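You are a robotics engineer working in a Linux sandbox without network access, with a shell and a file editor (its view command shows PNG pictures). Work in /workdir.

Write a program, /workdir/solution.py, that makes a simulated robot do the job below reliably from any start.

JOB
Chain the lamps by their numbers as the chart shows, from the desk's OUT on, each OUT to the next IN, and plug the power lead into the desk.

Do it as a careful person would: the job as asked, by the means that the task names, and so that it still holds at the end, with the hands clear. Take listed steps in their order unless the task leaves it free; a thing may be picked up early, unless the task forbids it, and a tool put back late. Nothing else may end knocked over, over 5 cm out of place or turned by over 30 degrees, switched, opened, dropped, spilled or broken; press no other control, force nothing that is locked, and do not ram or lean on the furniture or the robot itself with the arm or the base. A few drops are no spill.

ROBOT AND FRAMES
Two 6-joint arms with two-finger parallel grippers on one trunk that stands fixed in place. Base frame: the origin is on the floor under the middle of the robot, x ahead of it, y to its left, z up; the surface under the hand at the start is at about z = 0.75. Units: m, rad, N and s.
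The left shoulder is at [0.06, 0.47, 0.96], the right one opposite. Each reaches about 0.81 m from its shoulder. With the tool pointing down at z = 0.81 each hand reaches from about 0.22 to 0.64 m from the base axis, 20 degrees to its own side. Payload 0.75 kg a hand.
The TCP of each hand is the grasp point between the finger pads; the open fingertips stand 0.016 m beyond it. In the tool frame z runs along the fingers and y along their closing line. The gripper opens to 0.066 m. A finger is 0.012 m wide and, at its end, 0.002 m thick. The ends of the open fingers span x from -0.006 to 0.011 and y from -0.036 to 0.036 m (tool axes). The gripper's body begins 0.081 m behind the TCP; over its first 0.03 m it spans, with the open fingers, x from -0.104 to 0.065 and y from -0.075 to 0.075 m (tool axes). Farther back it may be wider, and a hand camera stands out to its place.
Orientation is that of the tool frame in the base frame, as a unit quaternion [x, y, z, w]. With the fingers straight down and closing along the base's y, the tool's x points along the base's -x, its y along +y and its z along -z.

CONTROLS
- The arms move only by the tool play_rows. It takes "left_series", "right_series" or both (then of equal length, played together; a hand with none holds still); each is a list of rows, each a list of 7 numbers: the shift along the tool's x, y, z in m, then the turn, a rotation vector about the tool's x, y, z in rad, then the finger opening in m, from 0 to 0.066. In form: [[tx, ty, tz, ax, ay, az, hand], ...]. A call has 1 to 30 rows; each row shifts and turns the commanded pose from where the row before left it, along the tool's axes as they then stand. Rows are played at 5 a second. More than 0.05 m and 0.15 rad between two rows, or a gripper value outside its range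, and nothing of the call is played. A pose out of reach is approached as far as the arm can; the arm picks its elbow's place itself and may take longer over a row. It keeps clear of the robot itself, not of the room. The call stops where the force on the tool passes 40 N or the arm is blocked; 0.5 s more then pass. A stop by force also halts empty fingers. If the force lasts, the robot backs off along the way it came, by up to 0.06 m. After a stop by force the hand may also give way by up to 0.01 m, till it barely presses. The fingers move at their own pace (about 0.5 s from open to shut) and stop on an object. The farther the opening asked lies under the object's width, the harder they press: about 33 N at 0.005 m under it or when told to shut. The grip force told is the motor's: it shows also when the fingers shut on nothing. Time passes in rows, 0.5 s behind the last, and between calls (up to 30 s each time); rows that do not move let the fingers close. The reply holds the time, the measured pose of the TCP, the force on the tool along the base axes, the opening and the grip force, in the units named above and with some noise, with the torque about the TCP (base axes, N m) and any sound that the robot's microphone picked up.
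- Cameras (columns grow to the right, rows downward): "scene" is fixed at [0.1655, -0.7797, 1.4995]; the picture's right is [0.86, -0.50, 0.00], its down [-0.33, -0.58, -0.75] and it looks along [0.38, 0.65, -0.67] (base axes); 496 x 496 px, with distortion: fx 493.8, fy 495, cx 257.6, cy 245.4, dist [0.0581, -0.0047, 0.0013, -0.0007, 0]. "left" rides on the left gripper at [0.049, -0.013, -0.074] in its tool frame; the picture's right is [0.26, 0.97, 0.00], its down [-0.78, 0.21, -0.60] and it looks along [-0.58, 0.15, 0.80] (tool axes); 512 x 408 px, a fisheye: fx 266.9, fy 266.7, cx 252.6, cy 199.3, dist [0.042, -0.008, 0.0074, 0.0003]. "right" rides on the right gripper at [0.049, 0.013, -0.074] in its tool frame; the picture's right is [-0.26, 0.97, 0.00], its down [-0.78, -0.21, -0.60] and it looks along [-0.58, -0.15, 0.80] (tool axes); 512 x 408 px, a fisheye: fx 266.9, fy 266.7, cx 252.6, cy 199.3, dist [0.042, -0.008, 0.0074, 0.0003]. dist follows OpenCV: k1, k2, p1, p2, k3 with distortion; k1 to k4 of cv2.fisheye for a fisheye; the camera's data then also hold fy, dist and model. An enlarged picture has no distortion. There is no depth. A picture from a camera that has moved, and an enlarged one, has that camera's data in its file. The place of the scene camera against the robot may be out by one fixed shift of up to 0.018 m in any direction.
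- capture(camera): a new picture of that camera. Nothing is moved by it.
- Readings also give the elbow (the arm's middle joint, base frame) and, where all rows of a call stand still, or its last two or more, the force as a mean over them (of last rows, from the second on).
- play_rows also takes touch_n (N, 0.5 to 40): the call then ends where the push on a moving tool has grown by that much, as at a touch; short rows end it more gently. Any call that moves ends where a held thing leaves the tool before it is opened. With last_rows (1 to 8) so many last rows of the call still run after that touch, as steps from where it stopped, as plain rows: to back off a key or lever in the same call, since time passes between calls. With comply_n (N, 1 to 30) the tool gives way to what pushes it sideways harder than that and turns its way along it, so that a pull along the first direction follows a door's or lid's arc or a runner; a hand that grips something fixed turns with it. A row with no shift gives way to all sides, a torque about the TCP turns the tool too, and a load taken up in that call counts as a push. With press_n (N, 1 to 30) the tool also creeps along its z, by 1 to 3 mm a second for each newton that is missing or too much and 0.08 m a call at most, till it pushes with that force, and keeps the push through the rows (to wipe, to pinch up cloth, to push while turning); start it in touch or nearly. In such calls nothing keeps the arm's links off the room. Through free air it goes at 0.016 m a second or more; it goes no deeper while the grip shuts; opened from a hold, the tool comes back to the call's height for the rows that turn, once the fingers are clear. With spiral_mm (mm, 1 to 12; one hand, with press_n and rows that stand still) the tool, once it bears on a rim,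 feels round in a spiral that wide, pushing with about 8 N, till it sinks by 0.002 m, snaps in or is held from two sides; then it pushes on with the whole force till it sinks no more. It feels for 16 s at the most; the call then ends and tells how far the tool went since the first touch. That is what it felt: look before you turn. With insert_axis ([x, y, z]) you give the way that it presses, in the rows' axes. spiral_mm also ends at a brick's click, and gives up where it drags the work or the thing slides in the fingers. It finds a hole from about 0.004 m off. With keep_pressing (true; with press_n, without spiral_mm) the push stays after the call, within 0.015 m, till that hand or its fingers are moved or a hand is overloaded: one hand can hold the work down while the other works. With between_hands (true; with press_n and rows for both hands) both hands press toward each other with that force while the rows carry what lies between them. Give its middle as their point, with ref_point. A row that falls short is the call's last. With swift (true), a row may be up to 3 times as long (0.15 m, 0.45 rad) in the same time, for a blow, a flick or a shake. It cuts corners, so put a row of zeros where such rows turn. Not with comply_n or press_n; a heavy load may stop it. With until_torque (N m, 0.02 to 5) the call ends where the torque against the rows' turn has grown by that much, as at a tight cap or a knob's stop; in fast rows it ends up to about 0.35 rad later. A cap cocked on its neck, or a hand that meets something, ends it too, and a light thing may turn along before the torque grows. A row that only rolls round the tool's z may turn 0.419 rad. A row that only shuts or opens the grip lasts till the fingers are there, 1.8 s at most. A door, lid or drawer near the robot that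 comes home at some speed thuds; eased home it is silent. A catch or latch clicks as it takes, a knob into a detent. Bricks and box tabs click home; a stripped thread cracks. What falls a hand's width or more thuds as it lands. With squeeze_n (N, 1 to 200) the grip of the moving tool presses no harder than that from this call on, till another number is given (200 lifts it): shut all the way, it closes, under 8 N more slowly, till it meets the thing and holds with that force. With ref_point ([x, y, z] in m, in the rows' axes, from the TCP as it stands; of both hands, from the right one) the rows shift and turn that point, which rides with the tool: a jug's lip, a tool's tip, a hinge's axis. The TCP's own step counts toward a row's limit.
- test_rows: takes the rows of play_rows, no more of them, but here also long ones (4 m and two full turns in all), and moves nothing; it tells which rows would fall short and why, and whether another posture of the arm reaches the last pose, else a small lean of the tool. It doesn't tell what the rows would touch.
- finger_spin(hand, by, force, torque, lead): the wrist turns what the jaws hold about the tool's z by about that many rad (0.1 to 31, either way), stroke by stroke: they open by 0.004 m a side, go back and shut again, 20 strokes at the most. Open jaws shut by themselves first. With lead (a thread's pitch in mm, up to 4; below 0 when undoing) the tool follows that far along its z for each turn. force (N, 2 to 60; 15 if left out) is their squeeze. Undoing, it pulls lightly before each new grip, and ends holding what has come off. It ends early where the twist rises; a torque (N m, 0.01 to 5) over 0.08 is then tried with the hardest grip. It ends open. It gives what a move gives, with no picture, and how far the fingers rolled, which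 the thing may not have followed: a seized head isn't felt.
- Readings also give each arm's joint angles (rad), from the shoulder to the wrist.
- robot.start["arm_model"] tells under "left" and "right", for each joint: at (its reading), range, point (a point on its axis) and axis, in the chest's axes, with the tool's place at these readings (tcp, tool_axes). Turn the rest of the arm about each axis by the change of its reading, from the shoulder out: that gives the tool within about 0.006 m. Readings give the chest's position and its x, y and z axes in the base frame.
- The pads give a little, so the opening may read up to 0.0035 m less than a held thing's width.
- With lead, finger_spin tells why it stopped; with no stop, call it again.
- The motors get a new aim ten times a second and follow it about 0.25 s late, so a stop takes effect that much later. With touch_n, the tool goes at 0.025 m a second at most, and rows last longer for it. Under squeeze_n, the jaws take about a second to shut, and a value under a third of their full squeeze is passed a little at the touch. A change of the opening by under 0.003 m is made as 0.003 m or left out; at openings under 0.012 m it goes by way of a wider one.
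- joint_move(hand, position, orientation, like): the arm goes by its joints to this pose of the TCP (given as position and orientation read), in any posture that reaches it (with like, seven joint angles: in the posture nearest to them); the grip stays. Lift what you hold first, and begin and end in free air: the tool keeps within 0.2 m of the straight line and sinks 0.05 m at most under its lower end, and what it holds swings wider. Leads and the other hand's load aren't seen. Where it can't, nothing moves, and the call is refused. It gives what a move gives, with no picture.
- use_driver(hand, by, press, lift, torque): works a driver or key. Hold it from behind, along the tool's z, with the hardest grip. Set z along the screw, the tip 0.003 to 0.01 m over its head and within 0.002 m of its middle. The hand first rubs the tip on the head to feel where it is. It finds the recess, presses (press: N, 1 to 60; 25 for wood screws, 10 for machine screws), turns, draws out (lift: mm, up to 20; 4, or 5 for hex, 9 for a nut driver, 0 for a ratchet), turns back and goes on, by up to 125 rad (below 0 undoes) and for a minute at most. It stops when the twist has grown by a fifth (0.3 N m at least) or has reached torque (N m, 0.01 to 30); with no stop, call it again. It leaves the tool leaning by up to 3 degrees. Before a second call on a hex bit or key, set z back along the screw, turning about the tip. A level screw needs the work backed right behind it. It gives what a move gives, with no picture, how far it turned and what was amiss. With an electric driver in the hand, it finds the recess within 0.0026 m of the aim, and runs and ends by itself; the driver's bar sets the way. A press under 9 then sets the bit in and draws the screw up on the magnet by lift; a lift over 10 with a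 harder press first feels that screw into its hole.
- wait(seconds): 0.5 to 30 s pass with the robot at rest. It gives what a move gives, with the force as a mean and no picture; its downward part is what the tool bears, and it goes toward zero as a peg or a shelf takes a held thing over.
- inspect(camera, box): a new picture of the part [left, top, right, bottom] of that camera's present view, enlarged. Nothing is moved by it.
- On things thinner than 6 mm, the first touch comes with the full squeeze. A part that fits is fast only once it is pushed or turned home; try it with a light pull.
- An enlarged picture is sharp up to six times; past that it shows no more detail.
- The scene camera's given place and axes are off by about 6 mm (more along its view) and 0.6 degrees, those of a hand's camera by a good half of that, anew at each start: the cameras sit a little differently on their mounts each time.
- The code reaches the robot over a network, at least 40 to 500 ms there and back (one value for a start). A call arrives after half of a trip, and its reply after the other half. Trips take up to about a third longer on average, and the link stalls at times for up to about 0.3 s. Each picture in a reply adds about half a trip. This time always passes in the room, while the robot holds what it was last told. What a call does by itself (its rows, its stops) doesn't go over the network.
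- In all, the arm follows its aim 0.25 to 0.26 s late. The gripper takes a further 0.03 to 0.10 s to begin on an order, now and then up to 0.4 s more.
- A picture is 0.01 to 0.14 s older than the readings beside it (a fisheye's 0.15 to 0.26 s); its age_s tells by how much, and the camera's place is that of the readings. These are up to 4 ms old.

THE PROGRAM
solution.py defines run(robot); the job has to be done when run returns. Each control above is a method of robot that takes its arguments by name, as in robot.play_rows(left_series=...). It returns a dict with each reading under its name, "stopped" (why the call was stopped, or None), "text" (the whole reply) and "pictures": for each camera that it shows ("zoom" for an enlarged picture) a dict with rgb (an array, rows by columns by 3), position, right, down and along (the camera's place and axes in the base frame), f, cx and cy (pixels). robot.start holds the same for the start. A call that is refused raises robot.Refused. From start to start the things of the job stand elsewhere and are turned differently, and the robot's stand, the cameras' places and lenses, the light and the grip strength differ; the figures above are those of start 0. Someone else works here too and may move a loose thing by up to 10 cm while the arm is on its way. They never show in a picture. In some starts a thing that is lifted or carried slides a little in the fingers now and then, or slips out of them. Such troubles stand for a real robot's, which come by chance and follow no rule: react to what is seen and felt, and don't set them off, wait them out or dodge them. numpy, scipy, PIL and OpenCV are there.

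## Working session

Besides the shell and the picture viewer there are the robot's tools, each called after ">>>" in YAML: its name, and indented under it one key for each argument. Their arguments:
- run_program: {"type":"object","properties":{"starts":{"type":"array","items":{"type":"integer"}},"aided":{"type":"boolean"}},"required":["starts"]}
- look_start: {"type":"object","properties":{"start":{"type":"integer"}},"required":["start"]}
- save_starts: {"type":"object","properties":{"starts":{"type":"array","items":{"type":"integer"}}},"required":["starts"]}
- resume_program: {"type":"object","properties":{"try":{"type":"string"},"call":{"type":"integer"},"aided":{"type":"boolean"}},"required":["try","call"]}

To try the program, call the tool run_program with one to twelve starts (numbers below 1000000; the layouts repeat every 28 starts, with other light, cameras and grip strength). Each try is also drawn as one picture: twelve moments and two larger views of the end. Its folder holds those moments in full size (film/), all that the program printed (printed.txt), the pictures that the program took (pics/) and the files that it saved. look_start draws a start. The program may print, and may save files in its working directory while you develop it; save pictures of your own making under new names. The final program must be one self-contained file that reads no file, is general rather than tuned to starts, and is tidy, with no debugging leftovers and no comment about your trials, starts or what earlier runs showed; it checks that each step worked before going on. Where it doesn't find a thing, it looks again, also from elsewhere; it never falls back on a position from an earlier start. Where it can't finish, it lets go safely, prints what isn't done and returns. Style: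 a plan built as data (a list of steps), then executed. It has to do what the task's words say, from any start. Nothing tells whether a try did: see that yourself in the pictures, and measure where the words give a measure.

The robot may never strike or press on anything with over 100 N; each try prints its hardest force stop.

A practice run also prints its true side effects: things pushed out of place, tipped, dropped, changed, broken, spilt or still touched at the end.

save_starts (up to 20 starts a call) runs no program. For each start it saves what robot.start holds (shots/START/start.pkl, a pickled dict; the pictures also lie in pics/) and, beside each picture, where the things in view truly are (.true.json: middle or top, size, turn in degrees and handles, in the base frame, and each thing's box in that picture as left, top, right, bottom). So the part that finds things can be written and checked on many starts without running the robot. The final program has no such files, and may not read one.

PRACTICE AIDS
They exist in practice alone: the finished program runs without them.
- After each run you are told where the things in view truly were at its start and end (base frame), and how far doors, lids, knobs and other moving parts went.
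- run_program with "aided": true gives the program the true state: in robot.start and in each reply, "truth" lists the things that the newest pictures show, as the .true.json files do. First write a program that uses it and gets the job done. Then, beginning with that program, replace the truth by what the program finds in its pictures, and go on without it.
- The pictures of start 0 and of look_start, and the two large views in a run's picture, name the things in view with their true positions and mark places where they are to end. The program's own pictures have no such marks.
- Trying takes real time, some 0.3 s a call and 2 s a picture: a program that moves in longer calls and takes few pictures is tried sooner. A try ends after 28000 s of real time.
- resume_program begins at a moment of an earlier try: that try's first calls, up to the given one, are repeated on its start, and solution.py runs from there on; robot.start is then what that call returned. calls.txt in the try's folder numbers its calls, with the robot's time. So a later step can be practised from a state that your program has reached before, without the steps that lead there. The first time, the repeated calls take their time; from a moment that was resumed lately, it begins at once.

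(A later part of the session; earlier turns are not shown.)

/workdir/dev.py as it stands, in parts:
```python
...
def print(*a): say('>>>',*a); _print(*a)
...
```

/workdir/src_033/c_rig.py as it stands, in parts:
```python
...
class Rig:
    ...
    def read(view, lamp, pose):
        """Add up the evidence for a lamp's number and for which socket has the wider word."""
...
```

View /workdir/v/a.png

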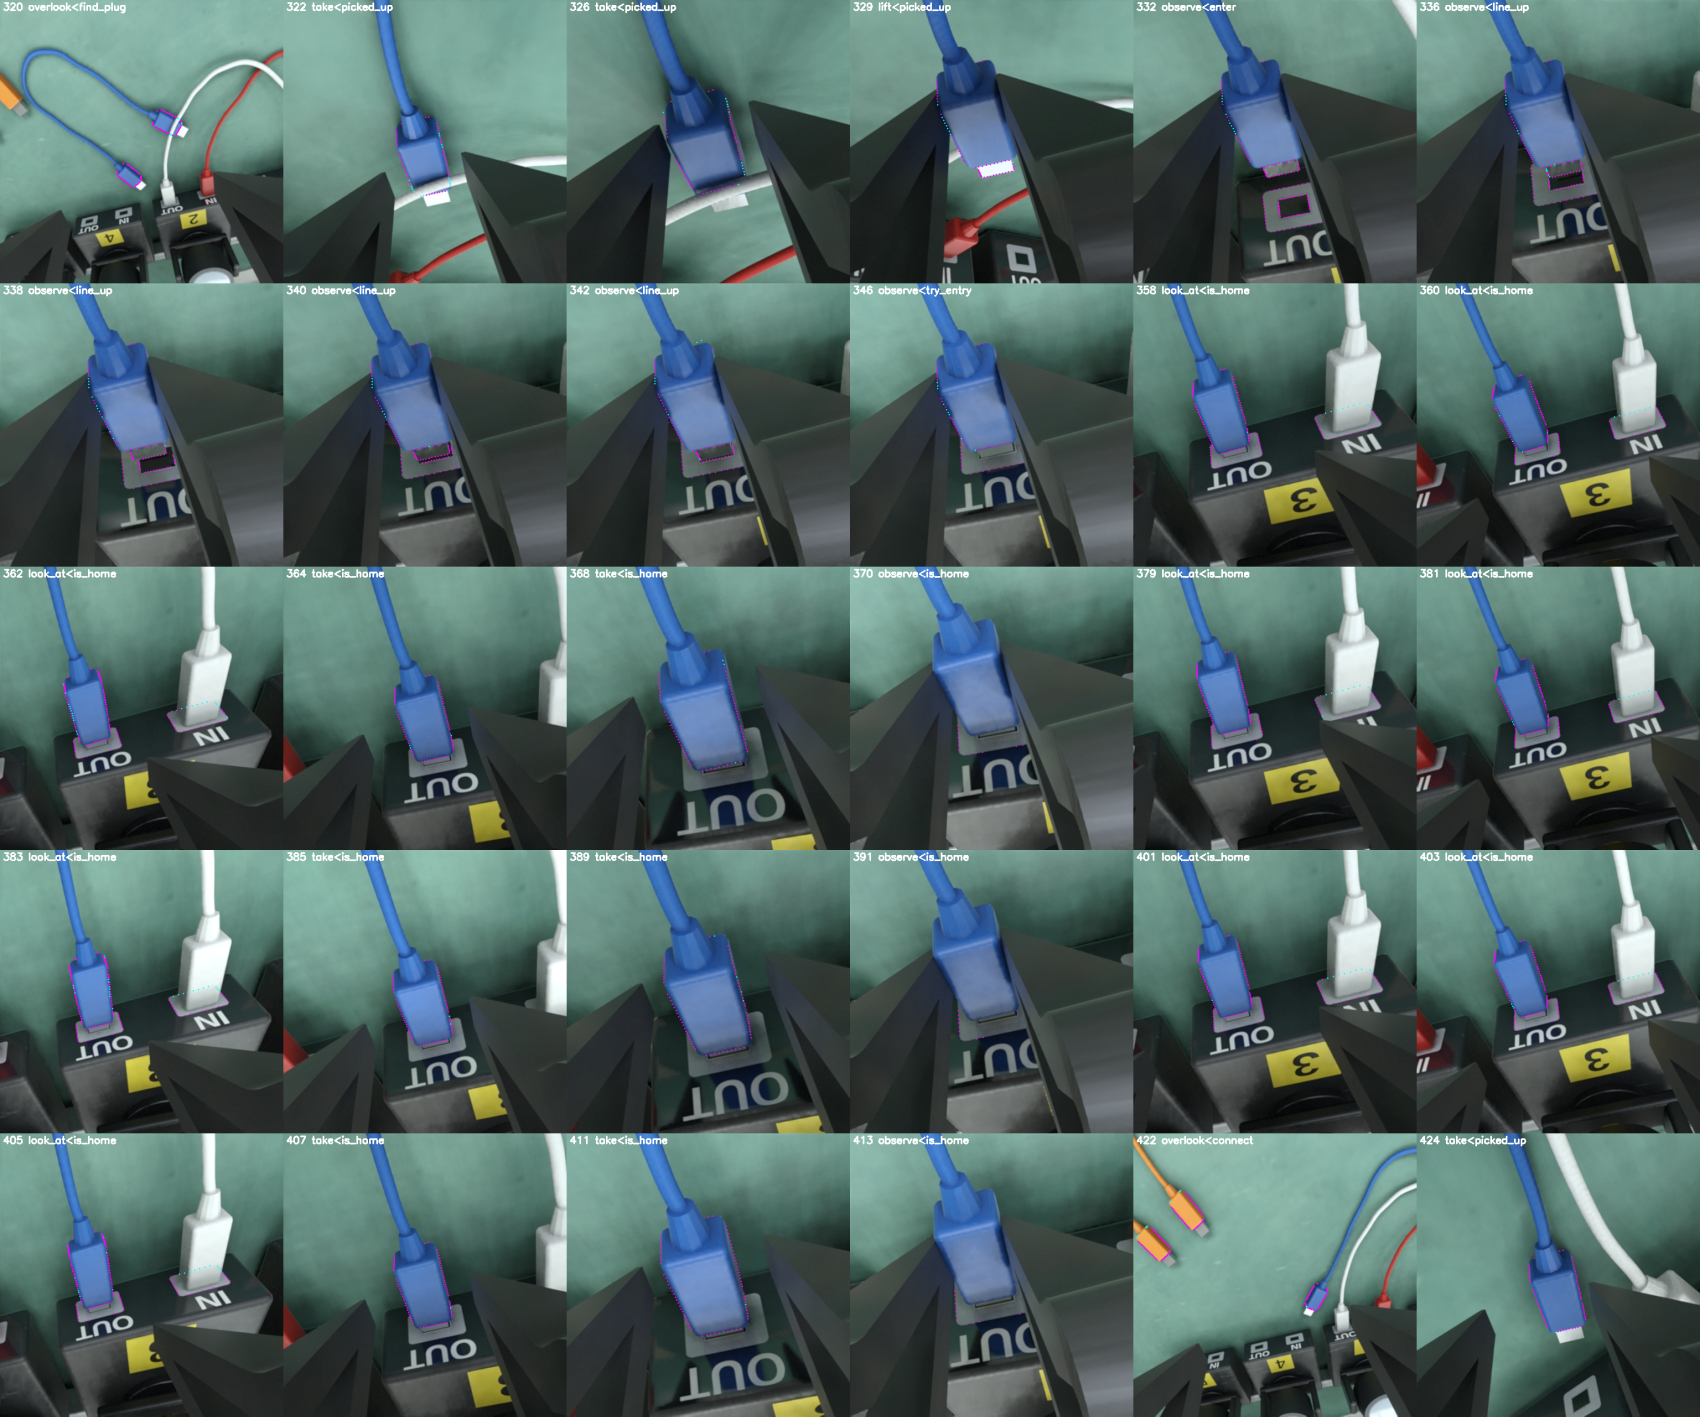

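```bash
cd /workdir && grep -c "NOT HOME" runs/0{23,26,27,28,29,30,31,33}_*/trace.txt | grep -v ":0"; grep -c "WIGGLE" runs/0{23,26,27,28,29,30,31,33}_*/trace.txt | grep -v ":0"; python3 - <<'EOF'
import glob,re,numpy as np,collections
C=collections.Counter(); R=[]
for f in sorted(glob.glob('runs/0[23]*/trace.txt')):
    if int(f[5:8])<23: continue
    L=open(f).read().split('\n')
    for i,l in enumerate(L):
        if 'snap' in l and i+1<len(L) and 'press' in L[i+1]:
            m=re.search(r'press (\d+)',L[i+1]); C[(int(m.group(1)),L[i+1].split('WIGGLE')[1] if 'WIGGLE' in L[i+1] else '')]+=1
for k in sorted(C): print(k,C[k])
EOF
grep -h -B6 -A2 "WIGGLE" runs/0{23,26,27,28,29,30,31,33}_*/trace.txt | cut -c1-150 | head -120
```

```text
runs/031_start74/trace.txt:1
runs/031_start75/trace.txt:1
runs/031_start76/trace.txt:1
runs/031_start99/trace.txt:1
runs/033_start1000/trace.txt:2
runs/023_start16/trace.txt:1
runs/023_start24/trace.txt:1
runs/023_start25/trace.txt:6
runs/023_start28/trace.txt:1
runs/023_start29/trace.txt:1
runs/023_start3/trace.txt:2
runs/023_start31/trace.txt:4
runs/023_start32/trace.txt:3
runs/023_start33/trace.txt:7
runs/026_start33/trace.txt:1
runs/026_start35/trace.txt:4
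runs/026_start36/trace.txt:1
runs/026_start37/trace.txt:7
runs/026_start38/trace.txt:1
runs/026_start40/trace.txt:3
runs/026_start42/trace.txt:1
runs/026_start61/trace.txt:4
runs/027_start44/trace.txt:1
runs/027_start47/trace.txt:1
runs/027_start48/trace.txt:2
runs/027_start49/trace.txt:4
runs/027_start50/trace.txt:2
runs/027_start51/trace.txt:3
runs/027_start53/trace.txt:4
runs/028_start55/trace.txt:4
runs/028_start56/trace.txt:3
runs/028_start57/trace.txt:1
runs/028_start58/trace.txt:2
runs/028_start60/trace.txt:2
runs/028_start62/trace.txt:1
runs/028_start63/trace.txt:2
runs/028_start64/trace.txt:2
runs/028_start65/trace.txt:2
runs/029_start118/trace.txt:1
runs/029_start146/trace.txt:1
runs/029_start68/trace.txt:3
runs/029_start69/trace.txt:3
runs/029_start90/trace.txt:1
runs/029_start93/trace.txt:4
runs/029_start94/trace.txt:1
runs/030_start73/trace.txt:2
runs/030_start75/trace.txt:2
runs/030_start76/trace.txt:3
runs/030_start77/trace.txt:3
runs/030_start81/trace.txt:2
runs/030_start99/trace.txt:1
runs/031_start76/trace.txt:4
runs/033_start1000/trace.txt:3
runs/033_start1018/trace.txt:2
runs/033_start1019/trace.txt:1
runs/033_start1023/trace.txt:1
runs/033_start1033/trace.txt:1
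runs/033_start1046/trace.txt:1
runs/033_start1048/trace.txt:4
(10, '') 3
(12, '') 60
(14, '') 270
(16, '') 292
(19, '') 200
(22, '') 72
(22, ' [ 0.  0. -4.]') 15
(22, ' [ 0. -4.  0.]') 19
(22, ' [0. 0. 4.]') 41
 398   466   press 12 [ 7.3  0.5 -0.1] F [-18.2  -3.3   0.7] lag [ 24.  -21.3   3.3] 
 399   467   press 14 [ 7.9  0.4 -0.1] F [-21.3  -4.4   1.3] lag [ 27.5 -23.8   4.8] 
 400   468   press 16 [ 8.4  0.4 -0.2] F [-24.3  -4.1   1.5] lag [ 30.9 -27.3   6.3] 
 401   469   press 19 [ 9.   0.6 -0.4] F [-24.9  -2.6   1.6] lag [ 35.6 -32.2   8.4] 
 402   470   press 22 [ 9.9 -0.3 -0.3] F [-23.7   1.    0.7] lag [ 40.1 -36.3  10.2] 
 403   471    !! None snap []
 403   471   press 22 [14.   0.3 -0.6] F [-16.4   6.3   1.4] lag [ 36.7 -37.9  10.8] WIGGLE [0. 0. 4.]
 408   476    out 0.2   -0.8    0.0    0.7 |   0.7   1.9  -0.4
 408   476 HOME lamp 4's IN clicked unit  502.3 -231.8  750.0 |   0.0   0.0   0.5
--
 440   516   press 12 [ 6.3  0.5 -0.1] F [-18.2   0.3   2.9] lag [ 18.9 -13.6   7.6] 
 441   517   press 14 [ 6.8  0.4 -0. ] F [-21.8  -2.3   4.9] lag [ 20.8 -15.1   8.9] 
 442   517   press 16 [7.2 0.6 0. ] F [-23.4  -2.1   4.2] lag [ 23.1 -16.8  10.2] 
 443   518   press 19 [ 7.6  0.6 -0. ] F [-26.5  -1.7   3.6] lag [ 26.2 -18.9  12.5] 
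 444   519   press 22 [ 7.9  0.2 -0.3] F [-26.2  -0.2   3.2] lag [ 29.5 -20.8  14.9] 
 445   520    !! None snap []
 445   520   press 22 [11.7 -0.   0.4] F [-23.1   1.1   2.6] lag [ 26.3 -22.1  14.3] WIGGLE [0. 0. 4.]
 450   525    out 1.0   -1.8    0.1    1.9 |   2.5   2.4   2.4
 450   525 HOME lamp 5's IN clicked unit  507.7 -364.9  750.0 |   0.0   0.0  -0.5
--
 369   494   press 10 [ 4.2 -0.1  0.9] F [-15.5  -0.3   0.8] lag [13.2 -5.6  4.4] 
 370   495   press 12 [ 4.7 -0.5  0.6] F [-17.   -1.3   3.1] lag [14.9 -6.   6.1] 
 371   496   press 14 [ 5.  -0.6  0.6] F [-21.4  -1.    3.6] lag [17.  -6.9  7.3] 
 372   496   press 16 [ 6.1 -0.6  0.8] F [-22.3  -0.4   4.5] lag [18.  -7.6  8.7] 
 373   498   press 19 [ 6.5 -0.7  0.8] F [-24.2  -0.6   4.2] lag [21.5 -8.5 11. ] 
 374   498   press 22 [ 6.5 -0.6  0.7] F [-26.6   0.4   1.2] lag [24.6 -9.8 13.3] 
 375   499   press 22 [ 7.2 -0.3  0.8] F [-23.4   2.    3. ] lag [ 24.  -10.7  13.4] WIGGLE [0. 0. 4.]
 376   501   press 22 [ 9.1 -0.6  1. ] F [-25.6  -0.1  -1. ] lag [22.5 -8.9 13.1] WIGGLE [ 0.  0. -4.]
 377   502    !! None snap []
 377   502   press 22 [12.5 -0.8 -0.4] F [-18.5   2.2   7.7] lag [20.7 -9.2 14.6] WIGGLE [ 0. -4.  0.]
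 382   507    out 1.3   -2.1    0.5    1.8 |   1.8   0.7  -0.1
 382   507 HOME lamp 4's OUT clicked unit  498.0 -388.8  750.0 |   0.0   0.0  -0.8
--
 412   546   press 10 [6.1 0.4 0.3] F [-15.9   0.7   6.1] lag [11.5 -2.2  5.5] 
 413   547   press 12 [7.  0.7 0.7] F [-18.2   1.    5.3] lag [13.9 -2.4  6.3] 
 414   548   press 14 [7.1 0.7 0.7] F [-22.4   0.4   3.5] lag [16.5 -2.   8.1] 
 415   549   press 16 [7.2 0.7 0.6] F [-24.5   0.3   3.8] lag [18.2 -1.8  9.6] 
 416   550   press 19 [7.6 0.7 0.8] F [-25.1  -0.4   1.8] lag [20.7 -1.8 11.7] 
 417   551   press 22 [8.  0.6 0.8] F [-24.7   0.6   2.2] lag [23.2 -1.4 14.2] 
 418   552   press 22 [8.5 1.1 0.8] F [-25.6   2.    0.4] lag [23.3 -3.  14.3] WIGGLE [0. 0. 4.]
 419   553   press 22 [10.2  0.3  1.2] F [-24.6  -0.5  -0.5] lag [22.  -0.6 13.9] WIGGLE [ 0.  0. -4.]
 420   554    !! None snap []
 420   554   press 22 [13.9  0.2 -0.8] F [-18.    0.4   8.7] lag [19.7 -1.5 16.4] WIGGLE [ 0. -4.  0.]
 425   560    out 0.9   -1.5    0.5    1.3 |   1.8   0.5   0.2
 425   560 HOME lamp 5's IN clicked unit  495.4 -515.8  750.0 |   0.0   0.0  -1.1
--
 327   394   press 12 [6.6 0.6 0.3] F [-17.5  -3.5   0.2] lag [18.6 -9.6  6.1] 
 328   395   press 14 [7.1 0.5 0.1] F [-19.2  -2.3   0.8] lag [ 20.7 -11.4   7.6] 
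 329   395   press 16 [7.8 0.5 0.2] F [-19.3  -1.2   1.3] lag [ 22.7 -13.1   8.8] 
 330   396   press 19 [8.  0.2 0.1] F [-25.4  -1.9   0.3] lag [ 26.5 -15.6  11. ] 
 331   397   press 22 [ 8.8 -0.5 -0.1] F [-25.2  -0.4  -0.4] lag [ 29.3 -17.9  13.3] 
 332   398    !! None snap []
 332   398   press 22 [12.8  0.1  0.3] F [-20.    2.6   0. ] lag [ 26.2 -19.4  13.3] WIGGLE [0. 0. 4.]
 337   403    out 0.4   -1.0    0.5    0.6 |   1.3   2.2  -0.6
 337   403 HOME lamp 4's IN clicked unit  497.4 -333.0  750.0 |   0.0   0.0  -0.0
--
 469   592   press 12 [6.5 0.9 0.5] F [-18.1  -0.3   2.7] lag [16.1 -5.9 10.2] 
 470   593   press 14 [7.4 0.8 0.6] F [-19.5   0.2   2.3] lag [17.2 -6.3 11.5] 
 471   594   press 16 [7.9 0.8 0.5] F [-21.8  -0.3   3. ] lag [19.4 -6.9 13.1] 
 472   595   press 19 [8.1 1.2 0.3] F [-28.   -1.2   3.4] lag [22.2 -8.  15.7] 
 473   596   press 22 [8.4 1.1 0.3] F [-29.6   0.7   2.5] lag [24.7 -8.3 17.9] 
 474   597    !! None snap []
 474   597   press 22 [12.5  0.8  1.5] F [-20.    1.6  -0.4] lag [21.2 -9.  17.2] WIGGLE [0. 0. 4.]
 479   601    out 0.6   -1.5    0.1    1.4 |   3.3   2.0   1.9
 479   601 HOME lamp 5's IN clicked unit  549.4 -460.6  750.0 |   0.0   0.0  -0.0
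--
 440   500   press 10 [ 4.7 -0.1  0.3] F [-19.5   0.5   2.7] lag [13.3  2.9  7.6] 
 441   500   press 12 [ 5.6 -0.   0.4] F [-19.   -0.5   3.4] lag [15.3  3.9  8.8] 
 442   501   press 14 [ 6.  -0.   0.3] F [-25.1   1.1   3.2] lag [17.6  4.8 10.4] 
 443   502   press 16 [5.9 0.1 0.3] F [-25.3   1.8   4.8] lag [19.9  5.7 12. ] 
 444   503   press 19 [6.2 0.2 0.4] F [-25.3   0.3   1.7] lag [22.2  7.1 14.3] 
 445   504   press 22 [6.4 0.1 0.3] F [-27.1   0.3   2.7] lag [24.9  8.8 16.8] 
 446   504   press 22 [7.4 0.2 0.3] F [-30.1   2.3   1.9] lag [24.3  8.  16.9] WIGGLE [0. 0. 4.]
 447   506    !! None snap []
 447   506   press 22 [10.6 -0.5  0.6] F [-22.7  -1.3  -1.8] lag [22.1 10.  16.8] WIGGLE [ 0.  0. -4.]
 452   510    out 0.3   -1.8    0.7    1.9 |   2.2   3.5  -1.4
 452   510 HOME lamp 5's IN clicked unit  555.5 -575.0  750.0 |   0.0   0.0   0.0
--
 197   306   press 12 [ 7.8  0.2 -0.2] F [-21.7  -3.4   2.8] lag [ 17.  -13.1   6.3] 
 198   307   press 14 [ 8.1  0.5 -0.1] F [-22.1  -2.9   4. ] lag [ 19.6 -15.7   7.5] 
 199   308   press 16 [ 8.5  0.6 -0.1] F [-26.7  -4.5   2.9] lag [ 21.9 -17.9   9. ] 
 200   309   press 19 [ 9.1  0.2 -0.4] F [-26.1  -2.7   3. ] lag [ 25.3 -21.2  11.7] 
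 201   310   press 22 [10.9  0.3 -0.2] F [-27.4  -1.9   0. ] lag [ 27.6 -25.2  13.6] 
 202   312    !! None snap []
 202   312   press 22 [13.4  1.3 -0.7] F [-20.9   2.5   3.9] lag [ 26.9 -27.1  14.4] WIGGLE [0. 0. 4.]
 207   318    out 0.3   -1.1    0.7    0.8 |   2.7   2.4  -1.1
 207   318 HOME lamp 2's IN clicked unit  555.7 -307.8  750.0 |   0.0   0.0   0.2
--
 253   389   press 12 [ 5.8 -0.1  1.2] F [-23.1  -2.7   4. ] lag [ 15.6 -10.    6.6] 
 254   390   press 14 [ 6.2 -0.   1.5] F [-23.2  -3.    2.5] lag [ 17.6 -11.8   7.8] 
 255   391   press 16 [6.4 0.  1.4] F [-24.9  -2.7   2. ] lag [ 19.9 -13.6   9.5] 
 256   392   press 19 [6.6 0.  1.4] F [-26.3  -2.5   1.3] lag [ 22.9 -16.2  11.8] 
 257   394   press 22 [7.1 0.2 1.2] F [-24.3   0.1   1. ] lag [ 25.8 -19.   14.4] 
 258   395    !! None snap []
 258   395   press 22 [10.3  0.4  1.7] F [-19.8   1.8  -3.1] lag [ 23.1 -19.7  13.9] WIGGLE [0. 0. 4.]
 263   401    out 0.7   -2.0   -0.0    1.5 |   1.1   2.8   2.8
 263   401 HOME lamp 2's OUT clicked unit  556.3 -308.1  750.0 |   0.0   0.0  -0.3
--
 441   662   press 10 [4.9 0.5 1.1] F [-17.3   1.1   1.9] lag [11.7  2.6  5.4] 
 442   663   press 12 [5.2 0.5 1.2] F [-17.4   0.3   1. ] lag [13.9  3.5  6.7] 
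 443   664   press 14 [5.5 0.5 0.9] F [-18.7   1.    1.6] lag [15.7  4.5  8.6] 
 444   665   press 16 [6.2 0.5 1.2] F [-22.9   0.4   1.9] lag [17.1  5.3  9.6] 
 445   666   press 19 [6.6 0.5 1.3] F [-26.2   0.8   1.8] lag [20.1  6.8 12.3] 
 446   668   press 22 [6.9 0.4 1. ] F [-28.   -0.1   1. ] lag [22.9  8.1 14.9] 
 447   669   press 22 [8.1 0.6 0.9] F [-29.3   1.6   1.3] lag [22.1  7.2 14.9] WIGGLE [0. 0. 4.]
 448   670    !! None snap []
 448   670   press 22 [10.3  0.   1.1] F [-21.3  -1.5  -3.1] lag [21.   9.3 14.7] WIGGLE [ 0.  0. -4.]
 453   675    out 0.4   -1.6    0.7    1.5 |   2.7   3.0  -2.7
 453   675 HOME lamp 5's IN clicked unit  554.7 -574.8  750.0 |   0.0   0.0   0.2
--
 412   519   press 10 [4.2 0.5 1. ] F [-20.3  -1.5   3.5] lag [11.9 -9.   6.8] 
 413   520   press 12 [4.5 0.3 0.9] F [-18.8  -0.7   1.7] lag [13.8 -9.9  8.1] 
 414   521   press 14 [4.7 0.3 0.8] F [-21.7  -0.5   2.9] lag [ 15.7 -11.2   9.6] 
 415   522   press 16 [4.8 0.3 0.7] F [-23.6  -1.1   4.5] lag [ 17.7 -12.3  11.1] 
 416   523   press 19 [5.  0.4 0.9] F [-29.1  -1.5   5.8] lag [ 20.3 -14.2  13.2] 
 417   524   press 22 [5.9 0.4 0.8] F [-30.1  -0.9   2.9] lag [ 22.4 -15.7  15.7] 
 418   524   press 22 [6.9 0.8 0.6] F [-28.3  -0.4   3.9] lag [ 22.2 -16.5  15.8] WIGGLE [0. 0. 4.]
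 419   526   press 22 [7.7 0.3 0.8] F [-31.   -0.5   3.2] lag [ 22.6 -14.8  15.6] WIGGLE [ 0.  0. -4.]
 420   526    !! None snap []
 420   526   press 22 [11.6  0.4 -0.2] F [-15.6   1.5   5.6] lag [ 19.2 -15.6  17. ] WIGGLE [ 0. -4.  0.]
```

```bash
cd /workdir && ls && wc -l src/*.py && grep -n "def push_home" -A 75 src/e_dock.py
```

```text
ba.py
ba2.py
ba3.py
ba_init.pkl
ba_out.pkl
bm.pkl
bm.py
bm_prep.py
build.sh
cal.py
dev.py
e1.py
e10.py
e11.py
e12.py
e13.py
e14.py
e15.py
e16.py
e17.py
e18.py
e19.py
e2.py
e20.py
e21.py
e22.py
e23.py
e24.py
e25.py
e26.py
e27.py
e28.py
e29.py
e3.py
e30.py
e31.py
e32.py
e33.py
e34.py
e35.py
e36.py
e37.py
e38.py
e39.py
e4.py
e40.py
e41.py
e42.py
e43.pkl
e43.py
e44.py
e5.py
e6.py
e7.py
e8.py
e9.py
exp.py
exp2.py
exp3.py
exp4.py
exp_ins.py
f1.py
f2.py
final_032.py
k1.py
k2.py
k3.py
k4.py
k5.py
kin.py
lib0.py
m1.py
m2.py
mont.py
off.py
p1.py
p2.py
p3.py
p4.py
p5.py
pics
pu.py
pv.py
runs
s1.py
shots
solution.py
src
src_017
src_018
src_019
src_020
src_022
src_023
src_026
src_027
src_028
src_029
src_030
src_032
src_033
start0
t1.py
t10.py
t11.py
t12.py
t2.py
t3.py
t4.py
t5.py
t6.py
t7.py
t8.py
t9.py
tb.py
tr.sh
tr2.sh
v
vw.py
  266 src/a_base.py
  271 src/b_hand.py
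  323 src/c_rig.py
  344 src/d_plugs.py
  209 src/e_dock.py
  619 src/f_job.py
 2032 total
202:    def push_home(self):
203-        """Push harder and harder; tells whether the plug has clicked."""
204-        for force, *lean in PUSHES:
205-            if self.hand.heard_snap or np.linalg.norm(self.hand.force) > HARDEST_READING:
206-                break
207-            if self.press(self.tip[0] + 2 * MM, self.tip[1:], force, np.r_[0, lean] * DEG):
208-                break
209-        return self.hand.heard_snap
```

```bash
cd /workdir && cat src/e_dock.py && grep -n "HARDEST_READING\|PUSHES" -n src/*.py
```

```text
# ---------------------------------------------------------------- holding and docking a plug

# Between these readings the fingers hold a plug by top and bottom, by its sides, or askew.
HELD_GAPS = np.array([13.0, 14.9, 17.5, 23.5]) * MM
HELD_SPREAD = np.r_[2.5 * MM, MM, 2.5 * MM, 1.5 * DEG, 4 * DEG, 1.5 * DEG]
STAND_OFF = 30 * MM
SAFE_TILTS = (7 * DEG, 48 * DEG)    # a steeper hand would meet a lamp's head
# Force, pitch and yaw of each push; the wiggles free a plug that has wedged.
PUSHES = ((12, 0, 0), (14, 0, 0), (16, 0, 0), (19, 0, 0), (22, 0, 0), (22, 0, 4), (22, 0, -4),
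          (22, -4, 0), (25, 0, 0), (25, 0, 7), (25, 0, -7), (25, -4, 0), (28, 0, 0))
HARDEST_READING = 35        # the robot backs off by itself a little above this force
NUDGES = np.array([(0, 0), (0, 0), (0, 0.9), (0, -0.9), (0.8, 0), (-0.8, 0), (0, 1.8),
                   (0, -1.8)]) * MM


@dataclass(frozen=True)
class Grasp:
    """How a hand takes a plug by its sides."""
    hand: Hand
    tilt: float                 # how far the fingers lean towards the plug's tip
    skew: float = 0.0           # a turn against the plug, which the shutting fingers take out
    along: float = -17 * MM     # where on the body the fingers end
    snug: bool = False          # less open and higher up, to miss cords beside the plug

    @property
    def opening(self):
        return (25 + 14 * abs(np.sin(self.skew)) if self.snug else 34) * MM

    @property
    def pose(self):
        """The tool's pose in the plug's frame."""
        height = ((-1.0 if self.snug else -4.8) + 5.15 * np.sin(self.tilt)) * MM
        return (pointing((self.along, 0, height), self.tilt, self.skew)
                @ frame((-np.mean(FINGER_SPAN), 0, -FINGER_END)))

    @property
    def shut(self):
        """The grasp once the fingers have turned the plug their way."""
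        return replace(self, skew=np.pi * round(self.skew / np.pi))


class Hold:
    """A plug in a hand."""

    def __init__(self, grasp, plug, view):
        self.grasp, self.hand, self.plug = grasp.shut, grasp.hand, plug
        self.taken_at = self.hand.pose
        pinched = place(inverse(self.hand.pose) @ plug.pose, X * grasp.along) * (1, 0, 1)
        # The plug's pose in the tool's frame.
        self.seat = frame(pinched, self.grasp.pose[:3, :3].T) @ frame(-X * grasp.along)
        self.covered = plug.is_covered(view, -10 * MM, plug.tip[1, 0])
        self.hemmed_in = plug.is_hemmed_in(view)
        self.check()

    @property
    def pose(self):
        return self.hand.pose @ self.seat

    @property
    def on_its_side(self):
        return self.hand.gap < HELD_GAPS[1]

    @property
    def by_its_sides(self):
        return HELD_GAPS[1] <= self.hand.gap < HELD_GAPS[2]

    @property
    def tilt(self):
        return np.arctan2(self.seat[2, 0], -self.seat[2, 2])

    def tool_for(self, plug_pose):
        return plug_pose @ inverse(self.seat)

    def check(self):
        if not HELD_GAPS[0] < self.hand.gap < HELD_GAPS[-1]:
            raise Failure(f"the fingers don't hold the {self.plug.colour} plug")

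    def fit(self, view, guess, search, with_tip):
        """The plug as a picture shows it within some millimetres of a pose."""
        plug = Plug(self.plug.colour, guess)
        if plug.colour == POWER:
            plug.shift(view, search, with_tip)
            plug.refine(view, HELD_SPREAD * 0.6, (1.5, 1, 0.6, 0.5), with_tip=with_tip)
        else:
            plug.shift(view, search)
            rough = plug.pose
            plug.refine(view, HELD_SPREAD, (1.5, 1))
            plug.refine(view, HELD_SPREAD, (0.8, 0.5, 0.4), rough, with_tip=with_tip,
                        any_change=True)
        return plug

    def best_fit(self, view, with_tip):
        """The plug where it sat, unless it shows clearly better as slid in the fingers."""
        guess, ends = view.tool @ self.seat, np.outer((-30 * MM, 10 * MM), X)

        def merit(plug):
            return plug.quality - 15 * np.abs(place(inverse(guess) @ plug.pose, ends) - ends).max()

        fits = [self.fit(view, guess, (0, 0, 0), with_tip)]
        if fits[0].quality < 0.88:
            fits.append(self.fit(view, guess, (6, 1, 1), with_tip))
        if max(plug.quality for plug in fits) < 0.75:
            slid = Plug(self.plug.colour, guess).search_slid(view, self.grasp.along)
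            fits += [self.fit(view, pose @ frame(-X * back * MM), (1, 1, 1), with_tip)
                     for pose in (guess, slid) for back in (0, 3, 6)]
        return max(fits, key=merit)

    def look(self, with_tip=True):
        """Measure how the plug sits in the fingers; gives the picture with the plug masked."""
        self.check()
        view, colour = self.hand.look(place(self.pose, -X * 2 * MM), half=95), self.plug.colour
        fingers = view.blocked
        if colour != POWER:     # a coloured plug stands out against the farther finger
            view.blocked = self.hand.finger_mask(view, np.sign(self.hand.mount[1, 3]))
        view.blocked = view.blocked | other_cords(view, colour, HUES)
        plug = self.best_fit(view, with_tip)
        if not plug.seen:
            raise Failure(f"the {colour} plug isn't seen in the fingers")
        self.plug.pose, self.seat = plug.pose, inverse(view.tool) @ plug.pose
        self.covered = plug.tip_is_covered(view) or plug.is_covered(view, self.grasp.along - 4 * MM)
        view.blocked = fingers
        plug.hide(view)
        return view


class Docking:
    """Leads a held plug into a socket, by pictures that show both."""

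    def __init__(self, hold, socket):
        self.hold, self.hand, self.socket = hold, hold.hand, socket
        self.mouth = socket.pose
        self.length = hold.plug.tip[1, 0]
        self.hand.heard_snap = False

    @property
    def tip(self):
        """Where the plug's tip is, from the middle of the socket's mouth."""
        return place(inverse(self.mouth) @ self.hold.pose, X * self.length)

    def tool_at(self, depth, across=(0, 0), lean=(0, 0, 0)):
        tip = self.mouth @ frame((depth, *across), turn(lean))
        return self.hold.tool_for(tip @ frame(-X * self.length))

    def approach(self, depth, across=(0, 0)):
        """The tool's pose with the tip before the mouth, if the plug still sits well."""
        if not SAFE_TILTS[0] < self.hold.tilt < SAFE_TILTS[1]:
            raise Failure(f"the {self.hold.plug.colour} plug has turned in the fingers")
        return self.tool_at(depth, across)

    def observe(self, search=3, with_tip=True):
        """Measure the plug and the socket anew; tells whether the socket was seen."""
        view = self.hold.look(with_tip)
        edges = self.socket.outline(10)
        edges[:, :3] -= self.socket.centre
        rough = best_shift(view, view.grey, self.mouth, edges,
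                           lattice(search, search, 0, step=0.5), depth=0.7 * MM)[0]
        spread = np.r_[3 * MM, 3 * MM, MM if search < 5 else 2 * MM, [0.3 * DEG] * 3]
        fit = fit_outline(view, view.grey, rough, lambda _: edges, spread, (1, 0.6, 0.5))
        seen = fit.share > 0.6 and fit.agreeing.sum() >= 12
        if seen:
            self.mouth = frame(fit.pose[:3, 3], self.mouth[:3, :3])
        return seen

    def press(self, depth, across, force, lean=(0, 0, 0)):
        contact = self.mouth @ frame((depth - 4 * MM, *across))
        return self.hand.press(self.tool_at(depth, across, lean), contact, force)

    def line_up(self, across):
        """Bring the tip close before the mouth, each joint moving the way it will go on."""
        for depth, learn in ((-15, 0.9), (-10, 0.6)):
            self.hand.glide(self.approach(depth * MM, across), learn)
        for depth in (-6, -4.5, -3.5, -3.5):
            self.hand.glide(self.approach(depth * MM, across), 0.5)
            self.observe(with_tip=not self.socket.round)
            if np.abs(self.tip[1:] - across).max() < MM:
                break

    def try_entry(self, across):
        """Press lightly; tells whether the tip has gone into the mouth."""
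        self.hand.glide(self.approach(-MM, across))
        for depth, force in ((1, 2), (2, 5)):
            self.press(depth * MM, across, force)
        self.observe(search=4, with_tip=False)
        for force in (8, 10):
            self.press(self.tip[0] + 2 * MM, self.tip[1:], force)
        return self.tip[0] > MM

    def enter(self):
        """Set the tip into the mouth; after a miss it draws back and tries a little beside."""
        for across in NUDGES:
            self.hand.glide(self.approach(-STAND_OFF))
            if not self.observe(search=14):
                raise Failure("the socket isn't seen past the plug")
            self.line_up(across)
            if self.try_entry(across):
                self.socket.unit.pose[:2, 3] += (self.mouth - self.socket.pose)[:2, 3]
                return
            self.press(self.tip[0] - 4 * MM, self.tip[1:], -3)
        raise Failure("the plug doesn't go into the socket")

    def push_home(self):
        """Push harder and harder; tells whether the plug has clicked."""
        for force, *lean in PUSHES:
            if self.hand.heard_snap or np.linalg.norm(self.hand.force) > HARDEST_READING:
                break
            if self.press(self.tip[0] + 2 * MM, self.tip[1:], force, np.r_[0, lean] * DEG):
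                break
        return self.hand.heard_snap
src/e_dock.py:10:PUSHES = ((12, 0, 0), (14, 0, 0), (16, 0, 0), (19, 0, 0), (22, 0, 0), (22, 0, 4), (22, 0, -4),
src/e_dock.py:12:HARDEST_READING = 35        # the robot backs off by itself a little above this force
src/e_dock.py:204:        for force, *lean in PUSHES:
src/e_dock.py:205:            if self.hand.heard_snap or np.linalg.norm(self.hand.force) > HARDEST_READING:
src/f_job.py:13:SLIDING_PUSHES = (2, 5, 8, 11, 13, 15, *[17] * 10)
src/f_job.py:465:        for force in SLIDING_PUSHES:
src/f_job.py:469:            if stopped or (force == SLIDING_PUSHES[-1] and depth < before + MM):
```

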